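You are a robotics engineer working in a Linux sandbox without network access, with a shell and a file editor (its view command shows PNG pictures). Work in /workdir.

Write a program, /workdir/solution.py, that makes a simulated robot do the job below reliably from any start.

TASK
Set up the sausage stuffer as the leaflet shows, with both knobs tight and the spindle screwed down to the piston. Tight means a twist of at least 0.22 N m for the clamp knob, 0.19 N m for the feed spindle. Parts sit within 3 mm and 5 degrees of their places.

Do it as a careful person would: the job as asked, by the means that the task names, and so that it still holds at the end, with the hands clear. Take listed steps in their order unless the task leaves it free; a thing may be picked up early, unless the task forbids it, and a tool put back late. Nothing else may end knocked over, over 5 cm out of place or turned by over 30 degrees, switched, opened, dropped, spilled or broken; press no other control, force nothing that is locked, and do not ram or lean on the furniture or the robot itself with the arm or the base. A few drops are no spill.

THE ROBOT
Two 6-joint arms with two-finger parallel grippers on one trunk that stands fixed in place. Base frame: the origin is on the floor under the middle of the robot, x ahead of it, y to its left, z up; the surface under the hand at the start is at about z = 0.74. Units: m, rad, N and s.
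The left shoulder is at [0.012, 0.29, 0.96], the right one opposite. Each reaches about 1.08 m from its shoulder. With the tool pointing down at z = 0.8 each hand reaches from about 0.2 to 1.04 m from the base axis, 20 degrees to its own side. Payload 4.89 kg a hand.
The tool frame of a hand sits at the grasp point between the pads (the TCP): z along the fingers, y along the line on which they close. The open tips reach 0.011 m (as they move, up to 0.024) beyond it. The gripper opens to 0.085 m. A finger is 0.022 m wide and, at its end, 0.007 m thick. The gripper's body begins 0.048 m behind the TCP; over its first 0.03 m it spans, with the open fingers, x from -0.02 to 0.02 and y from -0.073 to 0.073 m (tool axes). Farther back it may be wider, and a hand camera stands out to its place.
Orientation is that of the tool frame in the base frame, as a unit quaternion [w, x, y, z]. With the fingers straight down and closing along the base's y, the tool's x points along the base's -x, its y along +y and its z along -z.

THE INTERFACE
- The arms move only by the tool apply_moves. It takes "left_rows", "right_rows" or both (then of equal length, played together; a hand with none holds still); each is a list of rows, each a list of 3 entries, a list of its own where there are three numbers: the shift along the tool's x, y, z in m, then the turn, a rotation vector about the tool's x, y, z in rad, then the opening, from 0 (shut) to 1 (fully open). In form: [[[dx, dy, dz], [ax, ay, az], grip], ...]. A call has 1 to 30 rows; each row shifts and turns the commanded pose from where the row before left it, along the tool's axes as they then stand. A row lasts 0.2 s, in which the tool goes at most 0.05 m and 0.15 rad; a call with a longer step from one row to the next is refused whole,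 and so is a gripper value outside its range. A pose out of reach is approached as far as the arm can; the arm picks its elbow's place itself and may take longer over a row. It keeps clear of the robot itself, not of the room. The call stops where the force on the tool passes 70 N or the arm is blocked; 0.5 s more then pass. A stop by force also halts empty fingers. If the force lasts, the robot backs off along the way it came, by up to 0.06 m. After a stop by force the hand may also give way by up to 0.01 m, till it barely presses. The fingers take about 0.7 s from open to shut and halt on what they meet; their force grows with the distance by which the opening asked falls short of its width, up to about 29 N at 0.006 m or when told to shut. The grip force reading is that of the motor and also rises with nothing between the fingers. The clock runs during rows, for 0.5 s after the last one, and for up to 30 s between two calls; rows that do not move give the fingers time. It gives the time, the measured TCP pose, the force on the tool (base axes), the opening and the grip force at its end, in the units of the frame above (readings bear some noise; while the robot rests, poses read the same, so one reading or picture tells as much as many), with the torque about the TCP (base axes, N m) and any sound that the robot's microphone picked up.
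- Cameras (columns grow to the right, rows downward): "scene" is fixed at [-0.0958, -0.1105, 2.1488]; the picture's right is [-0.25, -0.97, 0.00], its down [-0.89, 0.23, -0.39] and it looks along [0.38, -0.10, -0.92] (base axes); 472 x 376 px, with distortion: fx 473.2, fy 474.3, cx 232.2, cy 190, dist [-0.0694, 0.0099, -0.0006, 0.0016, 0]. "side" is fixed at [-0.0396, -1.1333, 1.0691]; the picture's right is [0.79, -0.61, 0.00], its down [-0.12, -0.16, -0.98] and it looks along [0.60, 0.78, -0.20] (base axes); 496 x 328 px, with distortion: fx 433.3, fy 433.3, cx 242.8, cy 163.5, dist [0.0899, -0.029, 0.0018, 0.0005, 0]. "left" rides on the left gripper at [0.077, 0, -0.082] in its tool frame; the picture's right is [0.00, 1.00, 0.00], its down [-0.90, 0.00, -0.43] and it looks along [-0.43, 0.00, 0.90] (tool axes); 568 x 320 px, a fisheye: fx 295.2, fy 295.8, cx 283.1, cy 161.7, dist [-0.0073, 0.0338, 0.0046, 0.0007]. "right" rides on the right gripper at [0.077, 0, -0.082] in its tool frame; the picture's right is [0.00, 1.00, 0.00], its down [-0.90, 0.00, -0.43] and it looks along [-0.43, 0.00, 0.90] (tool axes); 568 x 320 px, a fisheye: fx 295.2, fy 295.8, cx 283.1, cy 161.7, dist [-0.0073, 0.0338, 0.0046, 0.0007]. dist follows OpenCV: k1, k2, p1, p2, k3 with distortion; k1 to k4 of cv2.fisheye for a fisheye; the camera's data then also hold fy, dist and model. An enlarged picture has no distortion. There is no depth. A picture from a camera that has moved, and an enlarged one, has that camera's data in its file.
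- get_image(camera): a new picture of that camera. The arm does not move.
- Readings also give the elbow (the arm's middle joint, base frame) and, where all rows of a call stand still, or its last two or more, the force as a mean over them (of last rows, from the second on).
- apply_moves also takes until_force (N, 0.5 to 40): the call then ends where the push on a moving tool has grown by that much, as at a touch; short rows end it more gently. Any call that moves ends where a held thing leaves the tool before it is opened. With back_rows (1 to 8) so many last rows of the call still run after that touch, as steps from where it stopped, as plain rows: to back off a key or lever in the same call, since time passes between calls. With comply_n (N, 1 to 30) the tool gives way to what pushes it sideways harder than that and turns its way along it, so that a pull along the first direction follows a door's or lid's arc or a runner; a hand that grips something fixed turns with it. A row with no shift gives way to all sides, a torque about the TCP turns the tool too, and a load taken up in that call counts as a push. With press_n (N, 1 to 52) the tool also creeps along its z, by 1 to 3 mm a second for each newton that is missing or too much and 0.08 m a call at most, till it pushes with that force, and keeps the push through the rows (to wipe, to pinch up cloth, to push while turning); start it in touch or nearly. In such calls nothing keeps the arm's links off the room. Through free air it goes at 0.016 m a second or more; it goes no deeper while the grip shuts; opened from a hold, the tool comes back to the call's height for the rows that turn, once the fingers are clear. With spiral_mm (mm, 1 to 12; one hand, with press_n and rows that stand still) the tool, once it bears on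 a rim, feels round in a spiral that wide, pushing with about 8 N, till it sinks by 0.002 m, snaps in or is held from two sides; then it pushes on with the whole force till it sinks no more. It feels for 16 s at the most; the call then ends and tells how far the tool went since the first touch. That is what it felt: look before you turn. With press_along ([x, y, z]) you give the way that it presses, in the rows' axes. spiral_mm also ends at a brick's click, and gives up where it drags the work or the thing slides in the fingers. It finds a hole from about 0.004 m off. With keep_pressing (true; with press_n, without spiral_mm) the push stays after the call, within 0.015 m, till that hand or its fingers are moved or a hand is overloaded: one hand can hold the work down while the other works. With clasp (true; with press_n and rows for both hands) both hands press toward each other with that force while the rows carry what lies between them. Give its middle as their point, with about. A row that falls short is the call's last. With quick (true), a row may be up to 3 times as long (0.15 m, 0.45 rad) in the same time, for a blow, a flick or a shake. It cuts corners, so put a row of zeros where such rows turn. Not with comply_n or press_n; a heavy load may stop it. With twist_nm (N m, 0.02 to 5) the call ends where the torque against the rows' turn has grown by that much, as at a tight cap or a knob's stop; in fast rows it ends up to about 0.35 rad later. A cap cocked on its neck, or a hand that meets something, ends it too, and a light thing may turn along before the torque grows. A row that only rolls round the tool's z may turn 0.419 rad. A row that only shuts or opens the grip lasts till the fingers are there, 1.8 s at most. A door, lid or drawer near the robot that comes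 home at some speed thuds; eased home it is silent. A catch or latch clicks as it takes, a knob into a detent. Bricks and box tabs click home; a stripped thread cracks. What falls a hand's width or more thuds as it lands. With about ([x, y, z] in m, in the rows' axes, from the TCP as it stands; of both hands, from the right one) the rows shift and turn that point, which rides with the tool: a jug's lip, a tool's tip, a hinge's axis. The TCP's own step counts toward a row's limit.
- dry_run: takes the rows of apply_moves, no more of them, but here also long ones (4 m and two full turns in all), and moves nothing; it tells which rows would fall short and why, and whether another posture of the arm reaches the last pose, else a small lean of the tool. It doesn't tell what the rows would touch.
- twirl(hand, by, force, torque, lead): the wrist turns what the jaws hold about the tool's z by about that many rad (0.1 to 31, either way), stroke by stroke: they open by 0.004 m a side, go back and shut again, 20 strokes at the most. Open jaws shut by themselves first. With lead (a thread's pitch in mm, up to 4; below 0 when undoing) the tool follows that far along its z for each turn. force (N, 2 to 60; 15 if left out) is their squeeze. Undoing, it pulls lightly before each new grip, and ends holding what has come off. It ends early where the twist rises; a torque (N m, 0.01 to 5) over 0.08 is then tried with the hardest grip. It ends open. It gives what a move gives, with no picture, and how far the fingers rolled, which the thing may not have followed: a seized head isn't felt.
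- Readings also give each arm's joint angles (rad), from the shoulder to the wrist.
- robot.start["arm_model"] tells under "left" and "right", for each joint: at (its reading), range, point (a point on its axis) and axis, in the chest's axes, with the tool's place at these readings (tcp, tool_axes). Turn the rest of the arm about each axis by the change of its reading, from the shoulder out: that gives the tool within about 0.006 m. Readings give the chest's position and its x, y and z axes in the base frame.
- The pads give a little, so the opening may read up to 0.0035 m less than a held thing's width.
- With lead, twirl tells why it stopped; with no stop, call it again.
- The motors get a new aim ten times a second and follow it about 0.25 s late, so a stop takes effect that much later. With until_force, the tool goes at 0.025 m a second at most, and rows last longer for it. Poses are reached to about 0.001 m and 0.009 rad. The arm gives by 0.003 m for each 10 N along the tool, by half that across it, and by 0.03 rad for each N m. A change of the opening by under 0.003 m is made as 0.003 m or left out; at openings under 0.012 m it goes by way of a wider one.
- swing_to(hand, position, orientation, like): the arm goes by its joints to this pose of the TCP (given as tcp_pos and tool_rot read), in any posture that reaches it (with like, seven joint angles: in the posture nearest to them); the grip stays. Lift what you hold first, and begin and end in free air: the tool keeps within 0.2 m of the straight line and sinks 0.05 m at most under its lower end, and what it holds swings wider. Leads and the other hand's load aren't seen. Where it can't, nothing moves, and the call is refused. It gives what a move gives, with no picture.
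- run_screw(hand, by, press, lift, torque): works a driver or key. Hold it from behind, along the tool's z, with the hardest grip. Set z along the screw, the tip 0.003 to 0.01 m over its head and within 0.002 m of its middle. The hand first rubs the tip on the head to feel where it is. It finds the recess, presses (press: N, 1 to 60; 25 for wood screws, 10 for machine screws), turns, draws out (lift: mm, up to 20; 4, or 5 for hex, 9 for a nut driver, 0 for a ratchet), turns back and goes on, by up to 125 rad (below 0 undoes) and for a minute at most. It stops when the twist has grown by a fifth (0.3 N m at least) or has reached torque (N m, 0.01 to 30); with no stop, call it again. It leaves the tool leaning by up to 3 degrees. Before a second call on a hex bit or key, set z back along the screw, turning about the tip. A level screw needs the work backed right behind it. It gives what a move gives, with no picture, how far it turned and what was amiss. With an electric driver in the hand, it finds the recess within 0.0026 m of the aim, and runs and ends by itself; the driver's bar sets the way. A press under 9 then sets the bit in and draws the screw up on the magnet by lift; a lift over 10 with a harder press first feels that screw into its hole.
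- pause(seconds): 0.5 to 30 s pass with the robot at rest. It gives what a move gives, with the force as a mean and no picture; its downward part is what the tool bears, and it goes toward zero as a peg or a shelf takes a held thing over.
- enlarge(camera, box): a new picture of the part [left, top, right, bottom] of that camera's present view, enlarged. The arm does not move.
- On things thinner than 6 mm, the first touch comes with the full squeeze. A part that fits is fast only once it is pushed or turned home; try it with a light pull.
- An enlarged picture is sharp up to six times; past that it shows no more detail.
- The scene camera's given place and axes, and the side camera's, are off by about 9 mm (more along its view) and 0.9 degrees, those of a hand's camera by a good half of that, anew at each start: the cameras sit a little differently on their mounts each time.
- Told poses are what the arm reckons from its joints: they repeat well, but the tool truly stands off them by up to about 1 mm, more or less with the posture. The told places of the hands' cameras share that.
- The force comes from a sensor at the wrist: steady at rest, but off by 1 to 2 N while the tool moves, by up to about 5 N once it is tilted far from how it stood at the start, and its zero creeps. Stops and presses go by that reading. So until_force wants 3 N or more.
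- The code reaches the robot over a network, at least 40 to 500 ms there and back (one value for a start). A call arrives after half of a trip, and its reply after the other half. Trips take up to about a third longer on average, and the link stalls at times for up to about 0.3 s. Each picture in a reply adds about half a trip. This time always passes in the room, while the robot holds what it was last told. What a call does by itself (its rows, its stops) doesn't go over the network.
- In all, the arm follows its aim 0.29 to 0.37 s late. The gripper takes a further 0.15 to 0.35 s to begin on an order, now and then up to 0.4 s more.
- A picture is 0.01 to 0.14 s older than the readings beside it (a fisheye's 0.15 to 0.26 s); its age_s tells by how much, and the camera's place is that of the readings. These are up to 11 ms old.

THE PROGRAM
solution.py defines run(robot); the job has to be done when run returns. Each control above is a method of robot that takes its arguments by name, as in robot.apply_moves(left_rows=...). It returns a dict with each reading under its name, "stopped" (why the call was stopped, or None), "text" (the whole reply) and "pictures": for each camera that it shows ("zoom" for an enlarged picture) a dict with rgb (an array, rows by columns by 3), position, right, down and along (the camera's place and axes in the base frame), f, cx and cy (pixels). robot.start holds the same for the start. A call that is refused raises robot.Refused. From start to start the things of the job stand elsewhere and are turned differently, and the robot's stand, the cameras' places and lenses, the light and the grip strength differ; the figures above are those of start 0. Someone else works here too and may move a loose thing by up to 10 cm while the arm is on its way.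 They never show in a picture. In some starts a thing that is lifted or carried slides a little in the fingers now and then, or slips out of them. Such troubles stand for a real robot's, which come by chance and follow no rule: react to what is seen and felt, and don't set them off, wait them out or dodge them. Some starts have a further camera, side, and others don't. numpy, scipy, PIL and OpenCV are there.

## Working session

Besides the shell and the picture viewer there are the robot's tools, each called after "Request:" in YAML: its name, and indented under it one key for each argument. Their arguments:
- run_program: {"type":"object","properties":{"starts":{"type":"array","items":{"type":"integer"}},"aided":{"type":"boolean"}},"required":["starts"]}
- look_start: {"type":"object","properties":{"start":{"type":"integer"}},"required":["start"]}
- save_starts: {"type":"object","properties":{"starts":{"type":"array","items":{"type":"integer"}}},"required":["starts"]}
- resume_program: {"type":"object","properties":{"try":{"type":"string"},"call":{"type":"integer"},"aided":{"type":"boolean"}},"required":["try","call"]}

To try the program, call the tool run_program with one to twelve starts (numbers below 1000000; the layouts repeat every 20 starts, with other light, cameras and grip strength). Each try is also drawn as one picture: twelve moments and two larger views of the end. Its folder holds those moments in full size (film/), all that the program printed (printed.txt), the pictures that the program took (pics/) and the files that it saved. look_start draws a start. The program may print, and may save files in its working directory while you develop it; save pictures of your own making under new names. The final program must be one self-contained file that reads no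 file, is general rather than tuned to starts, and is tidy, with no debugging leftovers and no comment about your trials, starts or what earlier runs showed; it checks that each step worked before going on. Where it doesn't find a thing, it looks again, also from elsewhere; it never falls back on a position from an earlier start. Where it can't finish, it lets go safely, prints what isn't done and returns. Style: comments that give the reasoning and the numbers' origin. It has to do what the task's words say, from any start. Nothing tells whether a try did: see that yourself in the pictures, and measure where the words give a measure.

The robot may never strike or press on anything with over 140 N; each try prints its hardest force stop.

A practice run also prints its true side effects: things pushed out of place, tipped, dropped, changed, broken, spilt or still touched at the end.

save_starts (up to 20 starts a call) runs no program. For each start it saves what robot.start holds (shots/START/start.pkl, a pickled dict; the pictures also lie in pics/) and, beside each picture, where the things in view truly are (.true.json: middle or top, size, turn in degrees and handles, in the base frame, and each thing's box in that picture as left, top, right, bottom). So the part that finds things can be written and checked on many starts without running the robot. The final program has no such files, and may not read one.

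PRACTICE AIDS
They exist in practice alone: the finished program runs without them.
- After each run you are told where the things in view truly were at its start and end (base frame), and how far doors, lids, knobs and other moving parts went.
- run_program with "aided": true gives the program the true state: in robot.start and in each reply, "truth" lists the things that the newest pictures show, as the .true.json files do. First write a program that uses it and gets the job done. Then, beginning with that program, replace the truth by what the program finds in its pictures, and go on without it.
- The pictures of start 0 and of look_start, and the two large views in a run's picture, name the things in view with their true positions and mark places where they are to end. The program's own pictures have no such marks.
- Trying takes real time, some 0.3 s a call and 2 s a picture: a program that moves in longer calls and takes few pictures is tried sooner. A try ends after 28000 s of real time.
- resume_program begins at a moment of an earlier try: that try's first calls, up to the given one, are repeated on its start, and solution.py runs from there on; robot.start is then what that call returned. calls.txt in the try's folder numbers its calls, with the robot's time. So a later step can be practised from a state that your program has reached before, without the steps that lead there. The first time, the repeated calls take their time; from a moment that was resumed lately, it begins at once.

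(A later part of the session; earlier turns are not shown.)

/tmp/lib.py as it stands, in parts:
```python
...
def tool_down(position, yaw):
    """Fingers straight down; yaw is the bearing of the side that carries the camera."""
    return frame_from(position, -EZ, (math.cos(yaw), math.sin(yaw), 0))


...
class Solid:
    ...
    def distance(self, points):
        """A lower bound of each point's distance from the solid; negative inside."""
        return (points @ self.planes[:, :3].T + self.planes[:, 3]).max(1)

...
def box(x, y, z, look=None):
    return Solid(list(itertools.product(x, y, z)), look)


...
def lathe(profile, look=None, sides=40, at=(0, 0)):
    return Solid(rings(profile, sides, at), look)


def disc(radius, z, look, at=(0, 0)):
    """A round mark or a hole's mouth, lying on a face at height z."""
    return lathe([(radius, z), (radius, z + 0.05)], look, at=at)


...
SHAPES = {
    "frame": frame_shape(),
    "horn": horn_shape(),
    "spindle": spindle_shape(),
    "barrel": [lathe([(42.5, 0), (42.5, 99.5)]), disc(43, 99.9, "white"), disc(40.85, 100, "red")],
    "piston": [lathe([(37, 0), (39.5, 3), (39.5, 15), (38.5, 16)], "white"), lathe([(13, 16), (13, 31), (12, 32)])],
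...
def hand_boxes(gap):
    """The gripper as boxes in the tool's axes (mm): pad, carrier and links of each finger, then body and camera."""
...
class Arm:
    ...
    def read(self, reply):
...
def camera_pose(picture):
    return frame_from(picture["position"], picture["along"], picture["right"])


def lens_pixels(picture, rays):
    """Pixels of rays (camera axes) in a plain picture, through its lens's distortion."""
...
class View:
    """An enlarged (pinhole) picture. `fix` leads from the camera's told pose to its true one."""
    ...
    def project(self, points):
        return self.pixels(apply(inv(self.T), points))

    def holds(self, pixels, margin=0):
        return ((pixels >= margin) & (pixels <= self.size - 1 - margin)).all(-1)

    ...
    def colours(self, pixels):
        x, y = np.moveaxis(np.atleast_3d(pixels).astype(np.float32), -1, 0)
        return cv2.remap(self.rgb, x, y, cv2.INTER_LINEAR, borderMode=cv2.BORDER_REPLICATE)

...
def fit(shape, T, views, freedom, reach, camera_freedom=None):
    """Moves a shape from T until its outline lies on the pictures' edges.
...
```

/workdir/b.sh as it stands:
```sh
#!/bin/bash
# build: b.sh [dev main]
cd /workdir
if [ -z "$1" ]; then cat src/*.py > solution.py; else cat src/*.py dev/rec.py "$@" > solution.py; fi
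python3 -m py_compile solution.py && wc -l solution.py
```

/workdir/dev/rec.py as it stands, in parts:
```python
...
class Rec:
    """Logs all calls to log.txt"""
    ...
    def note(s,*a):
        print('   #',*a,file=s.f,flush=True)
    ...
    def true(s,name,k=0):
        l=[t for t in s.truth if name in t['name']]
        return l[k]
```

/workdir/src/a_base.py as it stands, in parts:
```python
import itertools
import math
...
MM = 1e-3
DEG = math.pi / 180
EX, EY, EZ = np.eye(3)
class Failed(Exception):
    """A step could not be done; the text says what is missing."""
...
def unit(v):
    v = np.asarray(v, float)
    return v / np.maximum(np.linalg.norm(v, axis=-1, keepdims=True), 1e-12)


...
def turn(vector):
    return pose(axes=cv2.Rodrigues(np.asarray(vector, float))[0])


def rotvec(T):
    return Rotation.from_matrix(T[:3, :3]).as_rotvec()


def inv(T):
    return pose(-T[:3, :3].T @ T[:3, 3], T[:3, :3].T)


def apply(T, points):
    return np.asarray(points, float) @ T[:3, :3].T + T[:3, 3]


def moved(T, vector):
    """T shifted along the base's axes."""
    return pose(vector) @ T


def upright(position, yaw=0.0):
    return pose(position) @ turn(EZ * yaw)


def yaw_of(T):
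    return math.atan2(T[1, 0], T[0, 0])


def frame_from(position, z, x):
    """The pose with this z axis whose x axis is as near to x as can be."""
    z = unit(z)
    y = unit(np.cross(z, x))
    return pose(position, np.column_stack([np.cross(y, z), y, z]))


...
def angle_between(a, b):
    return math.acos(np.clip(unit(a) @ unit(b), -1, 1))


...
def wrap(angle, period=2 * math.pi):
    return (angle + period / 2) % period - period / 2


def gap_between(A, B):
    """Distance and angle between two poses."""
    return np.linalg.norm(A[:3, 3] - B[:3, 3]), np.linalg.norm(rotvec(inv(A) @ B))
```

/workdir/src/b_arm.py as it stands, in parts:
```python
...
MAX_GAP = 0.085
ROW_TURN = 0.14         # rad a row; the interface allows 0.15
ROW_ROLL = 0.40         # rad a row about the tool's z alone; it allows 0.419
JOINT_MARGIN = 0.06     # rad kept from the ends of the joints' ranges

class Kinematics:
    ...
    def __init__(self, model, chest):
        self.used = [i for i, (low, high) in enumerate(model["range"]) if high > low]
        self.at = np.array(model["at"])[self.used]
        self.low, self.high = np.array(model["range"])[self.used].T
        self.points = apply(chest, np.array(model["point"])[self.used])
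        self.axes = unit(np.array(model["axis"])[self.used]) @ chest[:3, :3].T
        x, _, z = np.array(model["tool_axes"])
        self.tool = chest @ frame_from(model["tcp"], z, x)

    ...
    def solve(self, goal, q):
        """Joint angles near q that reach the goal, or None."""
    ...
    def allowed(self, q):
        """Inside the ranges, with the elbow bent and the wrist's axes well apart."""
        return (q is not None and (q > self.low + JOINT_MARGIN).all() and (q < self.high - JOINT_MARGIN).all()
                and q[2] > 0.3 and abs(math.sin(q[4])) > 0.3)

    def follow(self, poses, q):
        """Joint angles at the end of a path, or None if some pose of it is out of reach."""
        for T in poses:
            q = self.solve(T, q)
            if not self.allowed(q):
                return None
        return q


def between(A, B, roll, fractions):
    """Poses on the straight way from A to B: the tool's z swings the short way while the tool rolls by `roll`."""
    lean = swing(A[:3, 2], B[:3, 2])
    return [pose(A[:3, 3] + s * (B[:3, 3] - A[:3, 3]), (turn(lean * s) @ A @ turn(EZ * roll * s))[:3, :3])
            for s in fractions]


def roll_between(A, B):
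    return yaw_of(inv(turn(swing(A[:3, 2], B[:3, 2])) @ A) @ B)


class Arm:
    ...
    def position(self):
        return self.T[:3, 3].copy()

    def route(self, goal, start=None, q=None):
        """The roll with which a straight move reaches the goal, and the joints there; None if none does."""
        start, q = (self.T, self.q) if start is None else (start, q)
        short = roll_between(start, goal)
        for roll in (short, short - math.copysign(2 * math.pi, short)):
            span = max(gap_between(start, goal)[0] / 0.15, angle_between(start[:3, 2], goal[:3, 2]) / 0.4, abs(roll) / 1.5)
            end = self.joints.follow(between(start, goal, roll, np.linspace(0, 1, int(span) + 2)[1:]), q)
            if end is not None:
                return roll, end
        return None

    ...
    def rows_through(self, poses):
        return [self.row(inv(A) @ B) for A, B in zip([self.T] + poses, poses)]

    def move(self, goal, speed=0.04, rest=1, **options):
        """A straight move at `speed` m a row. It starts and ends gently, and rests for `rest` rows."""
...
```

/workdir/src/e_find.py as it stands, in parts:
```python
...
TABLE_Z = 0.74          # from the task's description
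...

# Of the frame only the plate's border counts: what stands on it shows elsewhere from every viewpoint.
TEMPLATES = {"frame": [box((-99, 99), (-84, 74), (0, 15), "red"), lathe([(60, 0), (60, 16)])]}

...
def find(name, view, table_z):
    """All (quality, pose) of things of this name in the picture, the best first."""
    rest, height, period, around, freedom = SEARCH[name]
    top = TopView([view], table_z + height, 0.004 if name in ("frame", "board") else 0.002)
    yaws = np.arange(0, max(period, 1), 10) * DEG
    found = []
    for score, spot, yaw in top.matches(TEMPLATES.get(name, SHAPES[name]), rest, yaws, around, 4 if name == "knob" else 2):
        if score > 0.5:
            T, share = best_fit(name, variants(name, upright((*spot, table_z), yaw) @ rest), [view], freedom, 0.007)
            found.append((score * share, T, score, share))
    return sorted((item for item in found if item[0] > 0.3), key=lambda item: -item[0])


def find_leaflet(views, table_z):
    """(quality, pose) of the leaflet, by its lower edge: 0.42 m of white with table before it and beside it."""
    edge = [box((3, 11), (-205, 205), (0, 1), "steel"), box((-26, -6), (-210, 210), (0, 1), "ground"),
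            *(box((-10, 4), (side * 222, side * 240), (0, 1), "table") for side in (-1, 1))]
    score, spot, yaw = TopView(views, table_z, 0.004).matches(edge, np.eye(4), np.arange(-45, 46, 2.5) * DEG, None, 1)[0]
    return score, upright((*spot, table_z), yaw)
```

```bash
cd /workdir && grep -h -i "reach\|lean\|short" runs/*/log.txt runs/*/printed.txt 2>/dev/null | cut -c1-420 | head -20; python3 - <<'E'
import pickle,numpy as np
s=pickle.load(open('/workdir/shots/0/start.pkl','rb'))
for k,v in s['arm_model']['right'].items(): print(k,v)
print(s['text'][:1500])
E
```

```text
1 apply_moves {'left_rows': 17} t=4.2 p=[0.4503, 0.5448, 1.1501] F=[-0.2, -0.4, -0.3] M=[0.06, -0.03, -0.02] gap=0.0853 g=0.1 q6=-0.653  the left forearm leant on something, up to 64 N | hardest press of base, trunk or arm so far: 64 N
2 apply_moves {'right_rows': 5} t=6.9 p=[0.4613, -0.4552, 1.0499] F=[-0.4, 0.0, 0.5] M=[0.01, -0.08, -0.01] gap=0.0853 g=0.1 q6=-0.424  the left forearm leant on something, up to 62 N | hardest press of base, trunk or arm so far: 64 N
3 apply_moves {'right_rows': 9} t=9.5 p=[0.4164, -0.2407, 1.049] F=[0.5, 0.2, -0.1] M=[-0.01, 0.05, 0.0] gap=0.0853 g=0.0 q6=0.131  the left forearm leant on something, up to 58 N | hardest press of base, trunk or arm so far: 64 N
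4 apply_moves {'right_rows': 4} t=11.1 p=[0.4172, -0.2409, 1.0279] F=[0.56, 0.4, 0.03] M=[-0.04, 0.03, 0.01] gap=0.0853 g=0.1 q6=0.122  the left forearm leant on something, up to 59 N | hardest press of base, trunk or arm so far: 64 N
6 apply_moves {'right_rows': 1} t=12.4 p=[0.4164, -0.2408, 1.0501] F=[0.4, 0.6, -0.2] M=[-0.08, 0.05, -0.01] gap=0.0853 g=0.1 q6=0.124  the left forearm leant on something, up to 58 N | hardest press of base, trunk or arm so far: 64 N
7 apply_moves {'right_rows': 13} t=15.8 p=[0.4745, -0.1767, 1.0502] F=[-0.2, 0.0, 0.3] M=[-0.01, -0.05, 0.0] gap=0.0853 g=0.2 q6=1.646  the left forearm leant on something, up to 58 N | hardest press of base, trunk or arm so far: 64 N
8 apply_moves {'right_rows': 4} t=17.4 p=[0.4731, -0.1763, 1.0266] F=[0.42, 0.52, 0.28] M=[-0.09, 0.03, 0.03] gap=0.0853 g=0.0 q6=1.651  the left forearm leant on something, up to 58 N | hardest press of base, trunk or arm so far: 64 N
10 apply_moves {'right_rows': 1} t=18.7 p=[0.473, -0.176, 1.05] F=[0.4, -0.2, 0.2] M=[0.01, 0.07, 0.0] gap=0.0853 g=0.1 q6=1.651  the left forearm leant on something, up to 58 N | hardest press of base, trunk or arm so far: 64 N
11 apply_moves {'right_rows': 13} t=22.1 p=[0.5477, -0.2194, 1.0506] F=[-0.6, 0.4, 0.6] M=[-0.07, -0.05, -0.01] gap=0.0853 g=0.1 q6=2.93  the left forearm leant on something, up to 58 N | hardest press of base, trunk or arm so far: 64 N
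12 apply_moves {'right_rows': 4} t=23.8 p=[0.5474, -0.2207, 1.0271] F=[0.34, 0.21, 0.33] M=[-0.04, 0.03, 0.01] gap=0.0853 g=0.1 q6=2.932  the left forearm leant on something, up to 58 N | hardest press of base, trunk or arm so far: 64 N
14 apply_moves {'right_rows': 1} t=25.0 p=[0.5468, -0.2209, 1.0501] F=[-0.3, 1.0, -0.2] M=[-0.14, -0.04, -0.01] gap=0.0853 g=0.0 q6=2.932  the left forearm leant on something, up to 58 N | hardest press of base, trunk or arm so far: 64 N
15 apply_moves {'right_rows': 30} t=31.9 p=[0.5231, -0.2847, 1.0499] F=[0.0, 0.3, 0.7] M=[-0.04, 0.02, -0.01] gap=0.0853 g=0.2 q6=-1.136  the left forearm leant on something, up to 58 N | hardest press of base, trunk or arm so far: 64 N
16 apply_moves {'right_rows': 8} t=34.3 p=[0.5171, -0.3, 1.0501] F=[-0.1, 0.6, -0.3] M=[-0.07, 0.02, -0.02] gap=0.0853 g=0.0 q6=-2.119  the left forearm leant on something, up to 58 N | hardest press of base, trunk or arm so far: 64 N
17 apply_moves {'right_rows': 4} t=35.9 p=[0.5168, -0.301, 1.0275] F=[-0.14, -0.02, 0.0] M=[0.0, -0.08, -0.01] gap=0.0853 g=0.0 q6=-2.115  the left forearm leant on something, up to 58 N | hardest press of base, trunk or arm so far: 64 N
19 apply_moves {'right_rows': 1} t=37.2 p=[0.5166, -0.3008, 1.0502] F=[0.4, 0.5, -0.3] M=[-0.08, 0.05, -0.02] gap=0.0853 g=0.2 q6=-2.115  the left forearm leant on something, up to 58 N | hardest press of base, trunk or arm so far: 64 N
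20 apply_moves {'right_rows': 11} t=40.2 p=[0.4494, -0.2995, 1.0497] F=[0.3, 0.1, 0.4] M=[0.0, 0.05, 0.01] gap=0.0853 g=0.1 q6=-1.077  the left forearm leant on something, up to 58 N | hardest press of base, trunk or arm so far: 64 N
21 apply_moves {'right_rows': 4} t=41.9 p=[0.4494, -0.2992, 1.0278] F=[-0.05, 0.12, 0.29] M=[0.03, -0.08, 0.02] gap=0.0853 g=0.0 q6=-1.073  the left forearm leant on something, up to 57 N | hardest press of base, trunk or arm so far: 64 N
23 apply_moves {'right_rows': 1} t=43.1 p=[0.4496, -0.3001, 1.0492] F=[0.2, 0.5, -0.1] M=[-0.05, 0.04, -0.01] gap=0.0853 g=0.1 q6=-1.075  the left forearm leant on something, up to 57 N | hardest press of base, trunk or arm so far: 64 N
24 apply_moves {'right_rows': 12} t=46.4 p=[0.5195, -0.2407, 1.0503] F=[0.5, -0.6, 0.6] M=[0.07, 0.03, 0.0] gap=0.0853 g=0.2 q6=0.08  the left forearm leant on something, up to 57 N | hardest press of base, trunk or arm so far: 64 N
25 apply_moves {'right_rows': 4} t=48.0 p=[0.5192, -0.2408, 1.034] F=[0.65, 0.29, 0.25] M=[-0.06, -0.01, 0.05] gap=0.0853 g=0.1 q6=0.072  the left forearm leant on something, up to 57 N | hardest press of base, trunk or arm so far: 64 N
at [-0.42778, -0.21276, 0.0, 2.12825, 1.91532, 1.57062, -0.42795]
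range [[-2.96706, 2.96706], [-1.65806, 1.95477], [0.0, 0.0], [0.03491, 2.86234], [-1.15192, 4.76475], [-2.96706, 2.96706], [-3.05433, 3.05433]]
point [[0.06, -0.42, 0.0], [0.1172, -0.2944, 0.0], [0.1172, -0.2944, 0.0], [-0.0188, -0.3764, 0.4154], [0.3169, -0.5294, 0.283], [0.3696, -0.4139, 0.283], [0.4606, -0.4553, 0.183]]
axis [[0.0, 0.0, 1.0], [0.4148, 0.9099, 0.0], [0.0, 0.0, 0.0], [0.4148, 0.9099, 0.0], [-0.4148, -0.9099, 0.0], [-0.9099, 0.4148, 0.0002], [-0.0001, 0.0002, -1.0]]
slides [False, False, False, False, False, False, False]
tcp [0.4606, -0.4553, 0.0409]
tool_axes [[-1.0, -0.0002, 0.0001], [-0.0002, 1.0, 0.0002], [-0.0001, 0.0002, -1.0]]
t: 0.0
left_tcp_pos: [0.5521, 0.096, 1.0321]
left_tool_rot: [0.001, 0.0, 1.0, -0.001]
left_contact_force: [0.0, 0.0, 0.0]
left_torque: [0.0, 0.0, 0.0]
left_finger_gap: 0.0853
left_grasp_force: 0.0
left_joint angles: [0.353, 0.225, 0.0, 1.604, 1.831, 1.571, 0.353]
left_elbow: [0.1462, 0.3811, 1.374]
right_tcp_pos: [0.4608, -0.455, 1.0012]
right_tool_rot: [0.0, 0.0, 1.0, 0.0]
right_contact_force: [0.0, 0.0, 0.0]
right_torque: [0.0, 0.0, 0.0]
right_finger_gap: 0.0853
right_grasp_force: 0.1
right_joint angles: [-0.428, -0.213, 0.0, 2.128, 1.915, 1.571, -0.428]
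right_elbow: [-0.0192, -0.376, 1.3749]
chest position: [-0.0001, 0.0001, 0.9601]
chest axes: [[1.0, 0.0004, 0.0], [-0.0004, 1.0, 0.0], [0.0, 0.0, 1.0]]
```

```bash
cd /workdir && sed -i 's/q\[2\] > 0.3 /q[2] > 0.12 /' src/b_arm.py && cat > dev/m_dry.py <<'E'

def run(robot):
    import re
    out=open('dry.txt','w')
    L,R=Arm(robot,'left'),Arm(robot,'right')
    L.move(tool_down((0.42,0.28,1.2),math.pi))
    for a,ys in ((R,(-0.55,-0.42,-0.3,-0.15,0.0,0.15)),):
        for z in (0.76,0.9,1.05,1.2):
            for y in ys:
                for name,xs in (('near',np.arange(0.5,0.14,-0.02)),('far',np.arange(0.6,1.03,0.02))):
                    P=[tool_down((x,y,z),math.pi) for x in xs]
                    r=robot.dry_run(right_rows=a.rows_through(P))
                    q=a.q; mine=[]
                    for T in between(a.T,P[0],0,[.25,.5,.75]): 
                        q2=a.joints.solve(T,q); q=q if q2 is None else q2
                    for T in P:
                        q2=a.joints.solve(T,q); mine.append(a.joints.allowed(q2)); q=q if q2 is None else q2
                    k=mine.index(False)+1 if False in mine else None
                    print(name,z,y,'mine',k,r['text'].replace('\n',' ')[:400],file=out)
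    print(r.keys())
E
./b.sh dev/m_dry.py
```

```text
741 solution.py
```

Request:
run_program:
  starts: [0]
  aided: true

```text
start 0: the program ran to its end; ended at 13 s after 49 calls; force stops 0; side effects: none; picture: runs/006_start0/film.png
truly, at the start (base frame, m): stuffer frame middle [0.484, -0.242, 0.834], turned 177.0 degrees; stuffing horn middle [0.328, -0.534, 0.753], turned -136.0 degrees; filled barrel middle [0.449, -0.044, 0.79], turned -145.0 degrees; piston middle [0.674, -0.023, 0.756], turned 47.0 degrees; bridge middle [0.417, 0.116, 0.747], turned 37.0 degrees; clamp knob middle [0.48, -0.534, 0.75], turned 2.0 degrees; clamp knob middle [0.318, -0.238, 0.75], turned -114.0 degrees; feed spindle middle [0.35, -0.424, 0.766], turned -168.0 degrees; drying board middle [0.436, -0.427, 0.759], turned -97.0 degrees; leaflet middle [0.74, -0.588, 0.873], turned -92.0 degrees
truly, at the end (base frame, m): stuffer frame middle [0.484, -0.242, 0.834], turned 177.0 degrees; stuffing horn middle [0.328, -0.534, 0.753], turned -136.0 degrees; filled barrel middle [0.449, -0.044, 0.79], turned -145.0 degrees; piston middle [0.674, -0.023, 0.756], turned 47.0 degrees; bridge middle [0.417, 0.116, 0.747], turned 37.0 degrees; clamp knob middle [0.48, -0.534, 0.75], turned 2.0 degrees; clamp knob middle [0.318, -0.238, 0.75], turned -114.0 degrees; feed spindle middle [0.35, -0.424, 0.766], turned -168.0 degrees; drying board middle [0.436, -0.427, 0.759], turned -97.0 degrees; leaflet middle [0.74, -0.588, 0.873], turned -92.0 degrees
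dict_keys(['stopped', 'text', 'right hand would fall short', 'truth', 'pictures'])
```

```bash
cd /workdir && head -3 runs/006_start0/dry.txt; cut -c1-150 runs/006_start0/dry.txt | sed 's/the right hand//; s/would fall short/short/'
```

```text
near 0.76 -0.55 mine 12 right hand would fall short: row 12, 13, 14, 15, 16, 17, 18 (row 12: the arm would meet the robot's body; short by 0.023 m and 0.0 rad; no clear posture reaches the last pose from here)
far 0.76 -0.55 mine 20 right hand would fall short: row 21, 22 (row 21: joint 3 at its end (1 is at the shoulder); short by 0.022 m and 0.0 rad; no clear posture reaches the last pose from here; it does with the tool turned by [0.0, -0.524, 0.0] rad about the base axes)
near 0.76 -0.42 mine 10 right hand would fall short: row 10, 11, 12, 13, 14, 15, 16, 17, 18 (row 10: the arm would meet the robot's body; short by 0.016 m and 0.0 rad; no clear posture reaches the last pose from here)
near 0.76 -0.55 mine 12 right hand short: row 12, 13, 14, 15, 16, 17, 18 (row 12: the arm would meet the robot's body; short by 0.023 m and
far 0.76 -0.55 mine 20 right hand short: row 21, 22 (row 21: joint 3 at its end (1 is at the shoulder); short by 0.022 m and 0.0 rad; no cl
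near 0.76 -0.42 mine 10 right hand short: row 10, 11, 12, 13, 14, 15, 16, 17, 18 (row 10: the arm would meet the robot's body; short by 0.0
far 0.76 -0.42 mine 21 right hand short: row 21, 22 (row 21: joint 3 at its end (1 is at the shoulder); short by 0.014 m and 0.0 rad; no cl
near 0.76 -0.3 mine 11 right hand short: row 11, 12, 13, 14, 15, 16, 17, 18 (row 11: the arm would meet the robot's body; short by 0.009 m 
far 0.76 -0.3 mine 20 right hand short: row 21, 22 (row 21: joint 3 at its end (1 is at the shoulder); short by 0.021 m and 0.0 rad; no cle
near 0.76 -0.15 mine None right hand short: row 18 (row 18: the arm would meet the robot's body; short by 0.019 m and 0.0 rad; no clear pos
far 0.76 -0.15 mine 19 right hand short: row 19, 20, 21, 22 (row 19: joint 3 at its end (1 is at the shoulder); short by 0.014 m and 0.0 ra
near 0.76 0.0 mine None right hand short: row 18 (row 18: the arm would meet the robot's body; short by 0.019 m and 0.0 rad; no clear postu
far 0.76 0.0 mine 16 right hand short: row 16, 17, 18, 19, 20, 21, 22 (row 16: joint 3 at its end (1 is at the shoulder); short by 0.014 m 
near 0.76 0.15 mine None right hand short: row 18 (row 18: the arm would meet the robot's body; short by 0.019 m and 0.0 rad; no clear post
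far 0.76 0.15 mine 11 right hand short: row 11, 12, 13, 14, 15, 16, 17, 18, 19, 20, 21, 22 (row 11: joint 3 at its end (1 is at the shoulde
near 0.9 -0.55 mine None right hand short: row 15, 16, 17, 18 (row 15: the arm would meet the robot's body; short by 0.008 m and 0.0 rad; n
far 0.9 -0.55 mine 19 right hand short: row 20, 21, 22 (row 20: joint 3 at its end (1 is at the shoulder); short by 0.022 m and 0.0 rad; no
near 0.9 -0.42 mine 17 right hand short: row 13, 14, 15, 16, 17, 18 (row 13: the arm would meet the robot's body; short by 0.005 m and 0.0 
far 0.9 -0.42 mine 20 right hand short: row 20, 21, 22 (row 20: joint 3 at its end (1 is at the shoulder); short by 0.012 m and 0.0 rad; no
near 0.9 -0.3 mine None right hand short: row 14, 15, 16, 17, 18 (row 14: the arm would meet the robot's body; short by 0.004 m and 0.0 rad
far 0.9 -0.3 mine 19 right hand short: row 20, 21, 22 (row 20: joint 3 at its end (1 is at the shoulder); short by 0.02 m and 0.0 rad; no c
near 0.9 -0.15 mine None every row is in reach
far 0.9 -0.15 mine 18 right hand short: row 18, 19, 20, 21, 22 (row 18: joint 3 at its end (1 is at the shoulder); short by 0.012 m and 0.0
near 0.9 0.0 mine None every row is in reach
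far 0.9 0.0 mine 15 right hand short: row 15, 16, 17, 18, 19, 20, 21, 22 (row 15: joint 3 at its end (1 is at the shoulder); short by 0.015
near 0.9 0.15 mine None every row is in reach
far 0.9 0.15 mine 10 right hand short: row 10, 11, 12, 13, 14, 15, 16, 17, 18, 19, 20, 21, 22 (row 10: joint 3 at its end (1 is at the shou
near 1.05 -0.55 mine None every row is in reach
far 1.05 -0.55 mine 17 right hand short: row 17, 18, 19, 20, 21, 22 (row 17: joint 3 at its end (1 is at the shoulder); short by 0.011 m an
near 1.05 -0.42 mine 17 right hand short: row 13, 14, 15, 16, 17, 18 (row 13: the arm would meet the robot's body; short by 0.009 m and 0.0
far 1.05 -0.42 mine 17 right hand short: row 18, 19, 20, 21, 22 (row 18: joint 3 at its end (1 is at the shoulder); short by 0.021 m and 0.
near 1.05 -0.3 mine None every row is in reach
far 1.05 -0.3 mine 17 right hand short: row 17, 18, 19, 20, 21, 22 (row 17: joint 3 at its end (1 is at the shoulder); short by 0.01 m and 
near 1.05 -0.15 mine None every row is in reach
far 1.05 -0.15 mine 15 right hand short: row 15, 16, 17, 18, 19, 20, 21, 22 (row 15: joint 3 at its end (1 is at the shoulder); short by 0.
near 1.05 0.0 mine None every row is in reach
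far 1.05 0.0 mine 12 right hand short: row 12, 13, 14, 15, 16, 17, 18, 19, 20, 21, 22 (row 12: joint 3 at its end (1 is at the shoulder); s
near 1.05 0.15 mine None every row is in reach
far 1.05 0.15 mine 6 right hand short: row 7, 8, 9, 10, 11, 12, 13, 14, 15, 16, 17, 18, 19, 20, 21, 22 (row 7: joint 3 at its end (1 is at 
near 1.2 -0.55 mine None every row is in reach
far 1.2 -0.55 mine 12 right hand short: row 13, 14, 15, 16, 17, 18, 19, 20, 21, 22 (row 13: joint 3 at its end (1 is at the shoulder); shor
near 1.2 -0.42 mine 17 right hand short: row 16, 17, 18 (row 16: the arm would meet the robot's body; short by 0.011 m and 0.0 rad; no clea
far 1.2 -0.42 mine 13 right hand short: row 13, 14, 15, 16, 17, 18, 19, 20, 21, 22 (row 13: joint 3 at its end (1 is at the shoulder); shor
near 1.2 -0.3 mine None every row is in reach
far 1.2 -0.3 mine 13 right hand short: row 13, 14, 15, 16, 17, 18, 19, 20, 21, 22 (row 13: joint 3 at its end (1 is at the shoulder); short
near 1.2 -0.15 mine None every row is in reach
far 1.2 -0.15 mine 11 right hand short: row 11, 12, 13, 14, 15, 16, 17, 18, 19, 20, 21, 22 (row 11: joint 3 at its end (1 is at the shoulde
near 1.2 0.0 mine None every row is in reach
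far 1.2 0.0 mine 7 right hand short: row 7, 8, 9, 10, 11, 12, 13, 14, 15, 16, 17, 18, 19, 20, 21, 22 (row 7: joint 3 at its end (1 is at th
near 1.2 0.15 mine None every row is in reach
far 1.2 0.15 mine 1 right hand short: row 1, 2, 3, 4, 5, 6, 7, 8, 9, 10, 11, 12, 13, 14, 15, 16, 17, 18, 19, 20, 21, 22 (row 1: joint 3 at 
```

```bash
cd /workdir && cat > /tmp/t1.py <<'E'
exec(open('/workdir/dev/tools.py').read())
class Fake:
    def __init__(s,st): s.start=st
def truth(k):
    d={}
    for f in glob.glob(f'/workdir/shots/{k}/pics/*.true.json'):
        j=json.load(open(f))
        for t in j['things'] if 'things' in j else list(j.values())[0]: d[(t['name'],tuple(t['centre']))]=t
    return list(d.values())
for k in range(20):
    st=pickle.load(open(f'/workdir/shots/{k}/start.pkl','rb')); A={s:Arm(Fake(st),s) for s in('left','right')}
    def reach(s,p):
        a=A[s]; q=a.q
        for T in between(a.T,tool_down(p,math.pi),0,[.25,.5,.75,1]):
            q2=a.joints.solve(T,q); q=q if q2 is None else q2
        return s[0].upper() if a.joints.allowed(q2) else '-'
    o=f'{k:2d} chest z {st["chest position"][2]:.3f} '
    for t in sorted(truth(k),key=lambda t:t['name'][-5:]):
        n=t['name'].split()[-1]
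        if n in('leaflet','board'): continue
        c=t['centre']; z=1.06 if n=='frame' else 0.85 if n=='barrel' else 0.77
        o+=f" {n[:3]}({c[0]:.2f},{c[1]:.2f})"+reach('left',(c[0],c[1],z))+reach('right',(c[0],c[1],z))
    print(o)
E
python3 /tmp/t1.py
```

```text
 0 chest z 0.960  hor(0.33,-0.53)-R kno(0.48,-0.53)-R kno(0.32,-0.24)LR bar(0.45,-0.04)LR fra(0.48,-0.24)LR spi(0.35,-0.42)LR pis(0.67,-0.02)LR bri(0.42,0.12)LR
 1 chest z 0.960  hor(0.41,-0.12)LR kno(0.67,-0.34)-R kno(0.64,-0.07)LR bar(0.41,0.01)LR fra(0.61,0.09)LR spi(0.39,-0.39)LR pis(0.54,0.39)L- bri(0.39,0.25)LR
 2 chest z 0.960  hor(0.45,-0.01)LR kno(0.61,-0.02)LR kno(0.64,-0.25)LR bar(0.79,0.25)L- fra(0.61,0.13)LR spi(0.71,-0.10)LR pis(0.72,0.48)L- bri(0.58,0.36)L-
 3 chest z 0.960  hor(0.59,-0.28)LR kno(0.41,-0.30)LR kno(0.76,-0.25)-R bar(0.45,-0.06)LR fra(0.62,0.06)LR spi(0.61,-0.09)LR pis(0.46,0.08)LR bri(0.75,0.01)LR
 4 chest z 0.960  hor(0.62,-0.30)LR kno(0.71,-0.35)-R kno(0.49,-0.26)LR bar(0.56,0.12)LR fra(0.81,0.02)L- spi(0.56,-0.03)LR pis(0.87,0.28)L- bri(0.64,0.29)LR
 5 chest z 0.960  hor(0.74,-0.17)LR kno(0.49,-0.28)LR kno(0.51,-0.11)LR bar(0.78,0.18)L- fra(0.72,-0.01)LR spi(0.66,-0.36)-R pis(0.66,0.28)LR bri(0.54,0.03)LR
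 6 chest z 0.960  hor(0.65,-0.14)LR kno(0.54,-0.20)LR kno(0.52,-0.13)LR bar(0.76,0.14)LR fra(0.56,0.05)LR spi(0.77,-0.08)LR pis(0.57,0.24)LR bri(0.55,0.41)L-
 7 chest z 0.960  hor(0.67,-0.44)-R kno(0.77,-0.49)-R kno(0.88,-0.21)-R bar(0.57,-0.09)LR fra(0.78,0.03)LR spi(0.75,-0.18)LR pis(0.77,0.27)L- bri(0.60,0.28)LR
 8 chest z 0.960  hor(0.66,-0.43)-R kno(0.51,-0.13)LR kno(0.80,-0.20)-R bar(0.73,0.18)LR fra(0.73,-0.02)LR spi(0.52,-0.39)-R pis(0.84,0.36)L- bri(0.52,0.01)LR
 9 chest z 0.960  hor(0.70,-0.22)LR kno(0.73,-0.38)-R kno(0.67,-0.49)-R bar(0.80,0.04)LR fra(0.61,-0.06)LR spi(0.85,-0.12)-R pis(0.70,0.35)L- bri(0.60,0.22)LR
10 chest z 0.960  hor(0.62,0.10)LR kno(0.55,-0.23)LR kno(0.35,-0.26)LR bar(0.59,0.29)LR fra(0.43,0.07)LR spi(0.64,-0.03)LR pis(0.51,0.49)L- bri(0.42,0.24)LR
11 chest z 0.960  hor(0.78,-0.09)LR kno(0.46,-0.36)LR kno(0.77,-0.31)-R bar(0.79,0.13)LR fra(0.56,-0.00)LR spi(0.67,-0.47)-R pis(0.71,0.31)L- bri(0.51,0.18)LR
12 chest z 0.960  hor(0.72,-0.23)-R kno(0.50,-0.23)LR kno(0.64,-0.03)LR bar(0.73,0.33)L- fra(0.71,0.14)L- spi(0.45,0.05)LR pis(0.60,0.48)L- bri(0.46,0.26)LR
13 chest z 0.960  hor(0.53,-0.09)LR kno(0.62,-0.11)LR kno(0.59,-0.41)-R bar(0.69,0.16)LR fra(0.78,-0.00)LR spi(0.75,-0.27)-R pis(0.86,0.20)L- bri(0.56,0.11)LR
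14 chest z 0.960  hor(0.57,-0.24)LR kno(0.54,-0.38)-R kno(0.66,-0.36)-R bar(0.89,0.22)L- fra(0.67,-0.02)LR spi(0.74,-0.34)-R pis(0.64,0.41)L- bri(0.72,0.19)LR
15 chest z 0.960  hor(0.58,-0.34)LR kno(0.79,-0.20)-R kno(0.56,-0.27)LR bar(0.52,0.25)LR fra(0.68,0.01)LR spi(0.77,-0.31)-R pis(0.69,0.39)L- bri(0.69,0.25)LR
16 chest z 0.960  hor(0.63,-0.39)-R kno(0.89,-0.22)-R kno(0.77,-0.38)-R bar(0.83,-0.01)LR fra(0.64,0.02)LR spi(0.63,-0.30)LR pis(0.82,0.24)L- bri(0.67,0.34)L-
17 chest z 0.960  hor(0.46,-0.28)LR kno(0.55,-0.39)-R kno(0.67,-0.38)-R bar(0.48,0.20)LR fra(0.64,-0.01)LR spi(0.65,-0.24)LR pis(0.63,0.27)LR bri(0.43,-0.08)LR
18 chest z 0.960  hor(0.37,0.05)LR kno(0.33,-0.28)LR kno(0.38,-0.06)LR bar(0.56,0.25)LR fra(0.57,0.02)LR spi(0.58,-0.18)LR pis(0.48,0.50)L- bri(0.40,0.23)LR
19 chest z 0.960  hor(0.70,-0.05)LR kno(0.57,-0.27)LR kno(0.72,-0.20)LR bar(0.68,0.14)LR fra(0.46,0.01)LR spi(0.53,-0.37)LR pis(0.76,0.33)L- bri(0.47,0.45)L-
```

```bash
cd /workdir && python3 - <<'E'
s=open('src/b_arm.py').read()
old=s[s.index('    def route('):]
new='''    def route(self, start, goal, q):
        """The roll with which a straight move reaches the goal, and the joints there; None if none does."""
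        short = roll_between(start, goal)
        for roll in (short, short - math.copysign(2 * math.pi, short)):
            span = max(gap_between(start, goal)[0] / 0.15, angle_between(start[:3, 2], goal[:3, 2]) / 0.4, abs(roll) / 1.5)
            end = self.joints.follow(between(start, goal, roll, np.linspace(0, 1, int(span) + 2)[1:]), q)
            if end is not None:
                return roll, end
        return None

    def path(self, goals, speed=0.04):
        """One pose a row on straight legs through the goals, each begun and ended gently; None if out of reach."""
        poses, start, q = [], self.T, self.q
        for goal in goals:
            route = self.route(start, goal, q)
            if route is None:
                return None
            roll, q = route
            angle = math.hypot(roll, angle_between(start[:3, 2], goal[:3, 2]))
            count = math.ceil(max(gap_between(start, goal)[0] / speed, angle / ROW_TURN))
            steps = np.r_[1 / 3, 2 / 3, np.ones(count - 1), 2 / 3, 1 / 3] if count > 1 else np.ones(1)
            poses += between(start, goal, roll, np.cumsum(steps) / steps.sum())
            start = goal
        return poses

    def row(self, step=np.eye(4)):
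        return [[float(v) for v in step[:3, 3]], [float(v) for v in rotvec(step)], float(self.grip)]

    def rows_through(self, poses):
        return [self.row(inv(A) @ B) for A, B in zip([self.T] + poses, poses)]

    def confirms(self, poses):
        """Whether the robot, which also knows its body and its other arm, can follow these poses."""
        rows = self.rows_through(poses[::-math.ceil(len(poses) / 30)][::-1])
        try:
            return "fall short" not in self.robot.dry_run(**{f"{self.side}_rows": rows})["text"]
        except self.robot.Refused:
            return False

    def play(self, rows, **options):
        """Runs rows, 30 to a call, until one call is stopped."""
        for first in range(0, len(rows), 30):
            self.read(self.robot.apply_moves(**{f"{self.side}_rows": rows[first:first + 30]}, **options))
            if self.stopped:
                break

    def move(self, *goals, speed=0.04, rest=1, **options):
        """Straight moves at `speed` m a row, then a rest of some rows."""
        poses = self.path(goals, speed)
        if poses is None:
            raise Failed(f"the {self.side} hand cannot reach {np.round(goals[-1][:3, 3], 3)}")
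        self.play(self.rows_through(poses) + [self.row()] * rest, **options)

    def aim_gap(self, gap):
        """Sets the opening for the rows to come; 0 is the full grip."""
        self.grip = float(np.clip(gap / MAX_GAP, 0, 1))

    def set_gap(self, gap):
        self.aim_gap(gap)
        self.play([self.row()] * 3)
'''
s=s.replace(old,new)
s=s.replace('''    def follow(self, poses, q):''','''    def posture(self, goal):
        """Joint angles at the goal, in the same posture as at the start; None if it is out of reach."""
        q = self.at
        for T in between(self.tool, goal, roll_between(self.tool, goal), (0.35, 0.7, 1)):
            found = self.solve(T, q)
            q = q if found is None else found
        if found is not None:
            found[5] = wrap(found[5])
        return found if self.allowed(found) else None

    def follow(self, poses, q):''')
s=s.replace('''        return (q is not None and (q > self.low + JOINT_MARGIN).all() and (q < self.high - JOINT_MARGIN).all()
                and q[2] > 0.12 and abs(math.sin(q[4])) > 0.3)''','''        return q is not None and (q > self.low).all() and (q < self.high).all() and q[2] > 0.12 and abs(math.sin(q[4])) > 0.3''')
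s=s.replace('''        self.low, self.high = np.array(model["range"])[self.used].T''','''        self.low, self.high = (np.array(model["range"])[self.used] + (JOINT_MARGIN, -JOINT_MARGIN)).T''')
s=s.replace("JOINT_MARGIN = 0.06 ","JOINT_MARGIN = 0.02 ")
open('src/b_arm.py','w').write(s)

s=open('src/e_find.py').read()
s=s.replace('''# Of the frame only the plate's border counts: what stands on it shows elsewhere from every viewpoint.
TEMPLATES = {"frame": [box((-99, 99), (-84, 74), (0, 15), "red"), lathe([(60, 0), (60, 16)])]}''','''# Plainer shapes for two templates. Of the frame only the plate's border counts, since what stands on it shows
# elsewhere from every viewpoint; of the barrel only the meat, which also colours the inner wall.
TEMPLATES = {"frame": [box((-99, 99), (-84, 74), (0, 15), "red"), lathe([(60, 0), (60, 16)])],
             "barrel": [lathe([(43, 0), (43, 99)]), disc(40, 100, "red")]}''')
s=s.replace("found.append((score * share, T, score, share))","found.append((score * share, T))")
open('src/e_find.py','w').write(s)
E
cat > src/f_scene.py <<'E'


# ----------------------------------------------------------------------------
# The things on the table, and the hands among them
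# ----------------------------------------------------------------------------

def cloud(shape, step):
    """Points on and just under the surface of a shape, about `step` m apart."""
    points = []
    for solid in shape:
        low, high = solid.corners.min(0), solid.corners.max(0)
        grid = np.stack(np.meshgrid(*(np.linspace(a, b, int((b - a) / step) + 2) for a, b in zip(low, high))), -1).reshape(-1, 3)
        depth = solid.distance(grid)
        points += [solid.corners[::1 + len(solid.corners) // 40], grid[(depth < 1e-6) & (depth > -step / 2)]]
    return np.vstack(points)


@functools.lru_cache(None)
def hand_shape(gap_mm):
    """The gripper's solids without the camera, and points on all of it."""
    solids = [box(*sides) for sides in hand_boxes(gap_mm * MM)]
    return solids[:-1], np.vstack([cloud([solid], solid.radius / 3.5) for solid in solids])


class Thing:
    def __init__(self, kind, T=None):
        self.kind, self.shape, self.T = kind, SHAPES[kind], T
        self.points = cloud(self.shape, 0.012)
        self.centre = (self.points.min(0) + self.points.max(0)) / 2
        self.radius = np.linalg.norm(self.points - self.centre, axis=1).max()

    @property
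    def middle(self):
        return apply(self.T, self.centre)

    def clearance(self, points, cap):
        """The least distance of the points from the thing, or `cap` if that is less."""
        points = apply(inv(self.T), points[np.linalg.norm(points - self.middle, axis=1) < self.radius + cap])
        for solid in self.shape:
            near = points[np.linalg.norm(points - solid.middle, axis=1) < solid.radius + cap]
            cap = min(cap, solid.distance(near).min(initial=cap))
        return cap


class Hand(Arm):
    """An arm with its camera and what it holds. `things` are all things whose places are known."""

    def __init__(self, robot, side, things):
        super().__init__(robot, side)
        self.things = things
        self.lens = robot.start["pictures"][side]
        self.mount = inv(self.T) @ camera_pose(self.lens)
        self.fix, self.table_colour = np.eye(4), np.ones(3)
        self.held, self.hold = None, None       # the thing in the fingers, and its pose in the tool's axes

    def others(self, ignore=()):
        return [thing for thing in self.things if thing.T is not None and thing is not self.held and thing not in ignore]

    def picture(self, box):
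        return self.robot.enlarge(camera=self.side, box=[int(v) for v in box])["pictures"]["zoom"]

    def view(self, picture):
        return View(picture, self.fix, [(hand_shape(round(self.gap / MM))[0], self.T)], self.table_colour)

    def shoot(self, centre, radius):
        """An enlarged picture that takes in a ball, as far as the lens does."""
        ray = apply(inv(self.T @ self.mount @ self.fix), centre)
        pixels = lens_pixels(self.lens, ray + radius * np.array([EX, -EX, EY, -EY]))
        size = np.array(self.lens["rgb"].shape[1::-1])
        return self.view(self.picture([*np.clip(pixels.min(0), 0, size - 60), *np.clip(pixels.max(0), 60, size)]))

    def clearance(self, poses, gap, ignore=(), cap=0.03):
        """How near the hand and its load come to the things at these poses."""
        points = hand_shape(round(gap / MM))[1]
        if self.held:
            points = np.vstack([points, apply(self.hold, self.held.points)])
        points = np.vstack([apply(T, points) for T in poses])
        return min([cap] + [thing.clearance(points, cap) for thing in self.others(ignore)])

    def way_to(self, goal):
        """A path up, across and down, at the lowest height that leaves 20 mm to everything; None if there is none.

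        Nothing on the table overhangs the hand, so the upright legs are clear wherever their lower ends are.
        """
        low, gap = min(self.T[2, 3], goal[2, 3]), max(self.gap, self.grip * MAX_GAP * (not self.held))
        for height in np.arange(low, 1.26, 0.02):
            corners = [moved(T, EZ * max(0, height - T[2, 3])) for T in (self.T, goal)]
            route = self.route(self.T, corners[0], self.q)
            route = route and self.route(*corners, route[1])
            if route:
                across = between(*corners, route[0], np.linspace(0, 1, 3 + int(gap_between(*corners)[0] / 0.02 + abs(route[0]) / 0.2)))
                if self.clearance(across, gap) > 0.02:
                    poses = self.path([T for T, end in zip(corners, (self.T, goal)) if T[2, 3] > end[2, 3] + MM] + [goal])
                    if poses and self.confirms(poses):
                        return poses
        return None

    def travel(self, *goals):
        """Goes to the first of the goals to which there is a way."""
        for goal in goals:
            poses = self.joints.posture(goal) is not None and self.way_to(goal)
            if poses:
                self.play(self.rows_through(poses) + [self.row()] * 2, **({}))
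                return goal
        raise Failed(f"the {self.side} hand finds no way to {np.round(goals[0][:3, 3], 3)}")
E
sed -i 's/^import itertools/import functools\nimport itertools/' src/a_base.py
cat > src/g_job.py <<'E'


# ----------------------------------------------------------------------------
# Looking
# ----------------------------------------------------------------------------

# Two halves of a hand camera's picture above the fingers, and the places (x, y) from which each hand overlooks its
# half of the table. At this height the fingertips are 0.18 m above the leaflet, the tallest thing.
SURVEY_BOXES = ((40, 0, 330, 215), (238, 0, 528, 215))
SURVEY_PLACES = {"right": ((0.72, -0.28), (0.48, -0.28)), "left": ((0.72, 0.26), (0.48, 0.26))}
SURVEY_HEIGHT = 1.2


def table_colour(views):
    """The median colour over the middle of the table, most of which is bare."""
    x, y = np.meshgrid(np.linspace(0.45, 0.95, 50), np.linspace(-0.55, 0.45, 100))
    points = np.column_stack([x.ravel(), y.ravel(), np.full(x.size, TABLE_Z)])
    pixels = [view.project(points) for view in views]
    return np.median(np.vstack([view.colours(p[view.holds(p)][None])[0] for view, p in zip(views, pixels)]), axis=0)


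class Workplace:
    def __init__(self, robot):
        self.robot = robot
        self.things = [Thing(kind) for kind in
                       ("frame", "board", "barrel", "bridge", "piston", "horn", "spindle", "knob", "knob", "leaflet")]
        (self.frame, self.board, self.barrel, self.bridge, self.piston, self.horn, self.spindle,
         *self.knobs, self.leaflet) = self.things
        self.hands = self.left, self.right = [Hand(robot, side, self.things) for side in ("left", "right")]

    def other(self, hand):
        return self.left if hand is self.right else self.right

    def park(self, hand):
        """Out of the other hand's way. The left one stays 0.38 m from the frame, well short of the wall beside it."""
        y = -0.6 if hand is self.right else max(0.28, self.frame.T[1, 3] + 0.38)
        if np.linalg.norm(hand.position - (0.42, y, SURVEY_HEIGHT)) > 0.01:
            hand.travel(tool_down((0.42, y, SURVEY_HEIGHT), math.pi))

    def survey(self):
        views = []
        for hand in self.hands:
            hand.move(tool_down((*hand.position[:2], SURVEY_HEIGHT), math.pi), rest=0)
        for hand in self.hands:
            taken = []
            for place in SURVEY_PLACES[hand.side]:
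                hand.move(tool_down((*place, SURVEY_HEIGHT), math.pi), rest=2)
                taken += [hand.view(hand.picture(box)) for box in SURVEY_BOXES]
            hand.table_colour = table_colour(taken)
            for view in taken:
                view.rgb /= np.float32(hand.table_colour)
            views += taken
        self.leaflet.T = find_leaflet(views, TABLE_Z)[1]
        for thing in self.things[:-1]:
            self.recognise(thing, views)

    def recognise(self, thing, views):
        """Takes the best match that is not some other thing (the spindle's hub looks like a knob)."""
        rivals = [other for other in self.things if other is not thing and other.T is not None
                  and other.kind in ("knob", "spindle") and thing.kind == "knob"]
        for _, T in sorted((match for view in views for match in find(thing.kind, view, TABLE_Z)), key=lambda m: -m[0]):
            if all(other.clearance(apply(T, [thing.centre]), 0.02) > 0.008 for other in rivals):
                thing.T = T
                return True
        return False

    def lookouts(self, hand, point, distance):
        """Poses that aim the tool at a point: upright if that is in reach, else leaning in from the arm's side."""
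        outward = unit(np.r_[(point - hand.joints.points[0])[:2], 0])
        poses = []
        for lean in np.array([0, 15, -15, 30]) * DEG:
            z = math.sin(lean) * outward - math.cos(lean) * EZ
            poses += [frame_from(point - distance * z, z, -outward) @ turn(EZ * roll * DEG) for roll in (0, 90, -90)]
        return poses

    def calibrate(self, hand):
        """Finds how the hand's camera truly sits, from three pictures of the frame.

        Between them only the last joint turns, so the arm's own errors stay the same in all three.
        """
        middle = self.frame.T[:3, 3] + 0.02 * EZ
        first = hand.travel(*self.lookouts(hand, middle, 0.29)[::3])
        views = []
        for roll in (0, 115, -115):
            hand.move(first @ turn(EZ * roll * DEG), rest=2)
            views.append(hand.shoot(middle, 0.16))
        T = fit(self.frame.shape, self.frame.T, views[:1], (0.02, 0.02, 0.01, 0.02, 0.02, 0.1), 0.012)[0]
        T = upright((*T[:2, 3], TABLE_Z), yaw_of(T))
        self.frame.T, share = fit(self.frame.shape, T, views, (0.02, 0.02, 1e-4, 0.002, 0.002, 0.1), 0.015, (0.008,) * 3 + (0.012,) * 3)
        hand.fix = views[0].fix
        return share
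E
cat > dev/m_t1.py <<'E'

def fmt(T): return np.round(np.r_[T[:3,3]*1000,rotvec(T)/DEG],2).tolist()
def run(robot):
    R=Rec(robot); W=Workplace(R); T0=robot.start['truth']
    W.survey()
    def report():
        for th in W.things:
            c=[t for t in T0 if th.kind in t['name']]
            if th.T is None: print(th.kind,'NONE'); continue
            if c: R.note(th.kind,np.round(min((th.middle-t['centre'] for t in c),key=np.linalg.norm)*1000,1),round(yaw_of(th.T)/DEG,1),c[0]['yaw'])
    report()
    for h in (W.left,W.right):
        W.park(W.other(h))
        s=W.calibrate(h); print(h.side,round(s,2),fmt(h.fix),np.round((W.frame.middle-T0[0]['centre'])*1000,1),fmt(W.frame.T)[3:])
E
./b.sh dev/m_t1.py
```

```text
963 solution.py
```

Request:
run_program:
  starts: [0,4]
  aided: true

```text
start 0: the program ran to its end; ended at 85 s after 36 calls; force stops 0; side effects: none; picture: runs/007_start0/film.png
truly, at the start (base frame, m): stuffer frame middle [0.484, -0.242, 0.834], turned 177.0 degrees; stuffing horn middle [0.328, -0.534, 0.753], turned -136.0 degrees; filled barrel middle [0.449, -0.044, 0.79], turned -145.0 degrees; piston middle [0.674, -0.023, 0.756], turned 47.0 degrees; bridge middle [0.417, 0.116, 0.747], turned 37.0 degrees; clamp knob middle [0.48, -0.534, 0.75], turned 2.0 degrees; clamp knob middle [0.318, -0.238, 0.75], turned -114.0 degrees; feed spindle middle [0.35, -0.424, 0.766], turned -168.0 degrees; drying board middle [0.436, -0.427, 0.759], turned -97.0 degrees; leaflet middle [0.74, -0.588, 0.873], turned -92.0 degrees
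truly, at the end (base frame, m): stuffer frame middle [0.484, -0.242, 0.834], turned 177.0 degrees; stuffing horn middle [0.328, -0.534, 0.753], turned -136.0 degrees; filled barrel middle [0.449, -0.044, 0.79], turned -145.0 degrees; piston middle [0.674, -0.023, 0.756], turned 47.0 degrees; bridge middle [0.417, 0.116, 0.747], turned 37.0 degrees; clamp knob middle [0.48, -0.534, 0.75], turned 2.0 degrees; clamp knob middle [0.318, -0.238, 0.75], turned -114.0 degrees; feed spindle middle [0.35, -0.424, 0.766], turned -168.0 degrees; drying board middle [0.436, -0.427, 0.759], turned -97.0 degrees
left 0.91 [-0.64, -5.34, 4.12, 0.09, -0.11, -0.09] [ 0.7 -2.   1.4] [-0.07, 0.28, 176.97]
right 0.92 [-2.16, 2.96, -0.1, -0.27, 0.02, -0.05] [-0.3 -1.7  1.4] [0.02, 0.21, 177.01]

start 4: the program ran to its end; ended at 97 s after 36 calls; force stops 0; side effects: none; picture: runs/007_start4/film.png
truly, at the start (base frame, m): stuffer frame middle [0.806, 0.016, 0.834], turned -107.0 degrees; stuffing horn middle [0.617, -0.302, 0.753], turned -88.0 degrees; filled barrel middle [0.565, 0.124, 0.79], turned -165.0 degrees; piston middle [0.87, 0.279, 0.756], turned 159.0 degrees; bridge middle [0.642, 0.29, 0.747], turned -97.0 degrees; clamp knob middle [0.714, -0.353, 0.75], turned -68.0 degrees; clamp knob middle [0.486, -0.256, 0.75], turned -177.0 degrees; feed spindle middle [0.558, -0.026, 0.752], turned 163.0 degrees; drying board middle [0.65, -0.22, 0.759], turned -90.0 degrees; leaflet middle [1.018, -0.345, 0.873], turned -85.0 degrees
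truly, at the end (base frame, m): stuffer frame middle [0.806, 0.016, 0.834], turned -107.0 degrees; stuffing horn middle [0.617, -0.302, 0.753], turned -88.0 degrees; filled barrel middle [0.565, 0.124, 0.79], turned -165.0 degrees; piston middle [0.87, 0.279, 0.756], turned 159.0 degrees; bridge middle [0.642, 0.29, 0.747], turned -97.0 degrees; clamp knob middle [0.714, -0.353, 0.75], turned -68.0 degrees; clamp knob middle [0.486, -0.256, 0.75], turned -177.0 degrees; feed spindle middle [0.558, -0.026, 0.752], turned 163.0 degrees; drying board middle [0.65, -0.22, 0.759], turned -90.0 degrees
left 0.93 [-1.49, -5.12, -9.28, -0.36, 0.14, -0.49] [-0.3  0.   1.4] [0.03, -0.07, -105.99]
right 0.94 [3.71, 2.5, 2.6, 0.08, 0.18, -0.04] [-0.8  0.9  1.5] [0.0, 0.05, -106.7]
```

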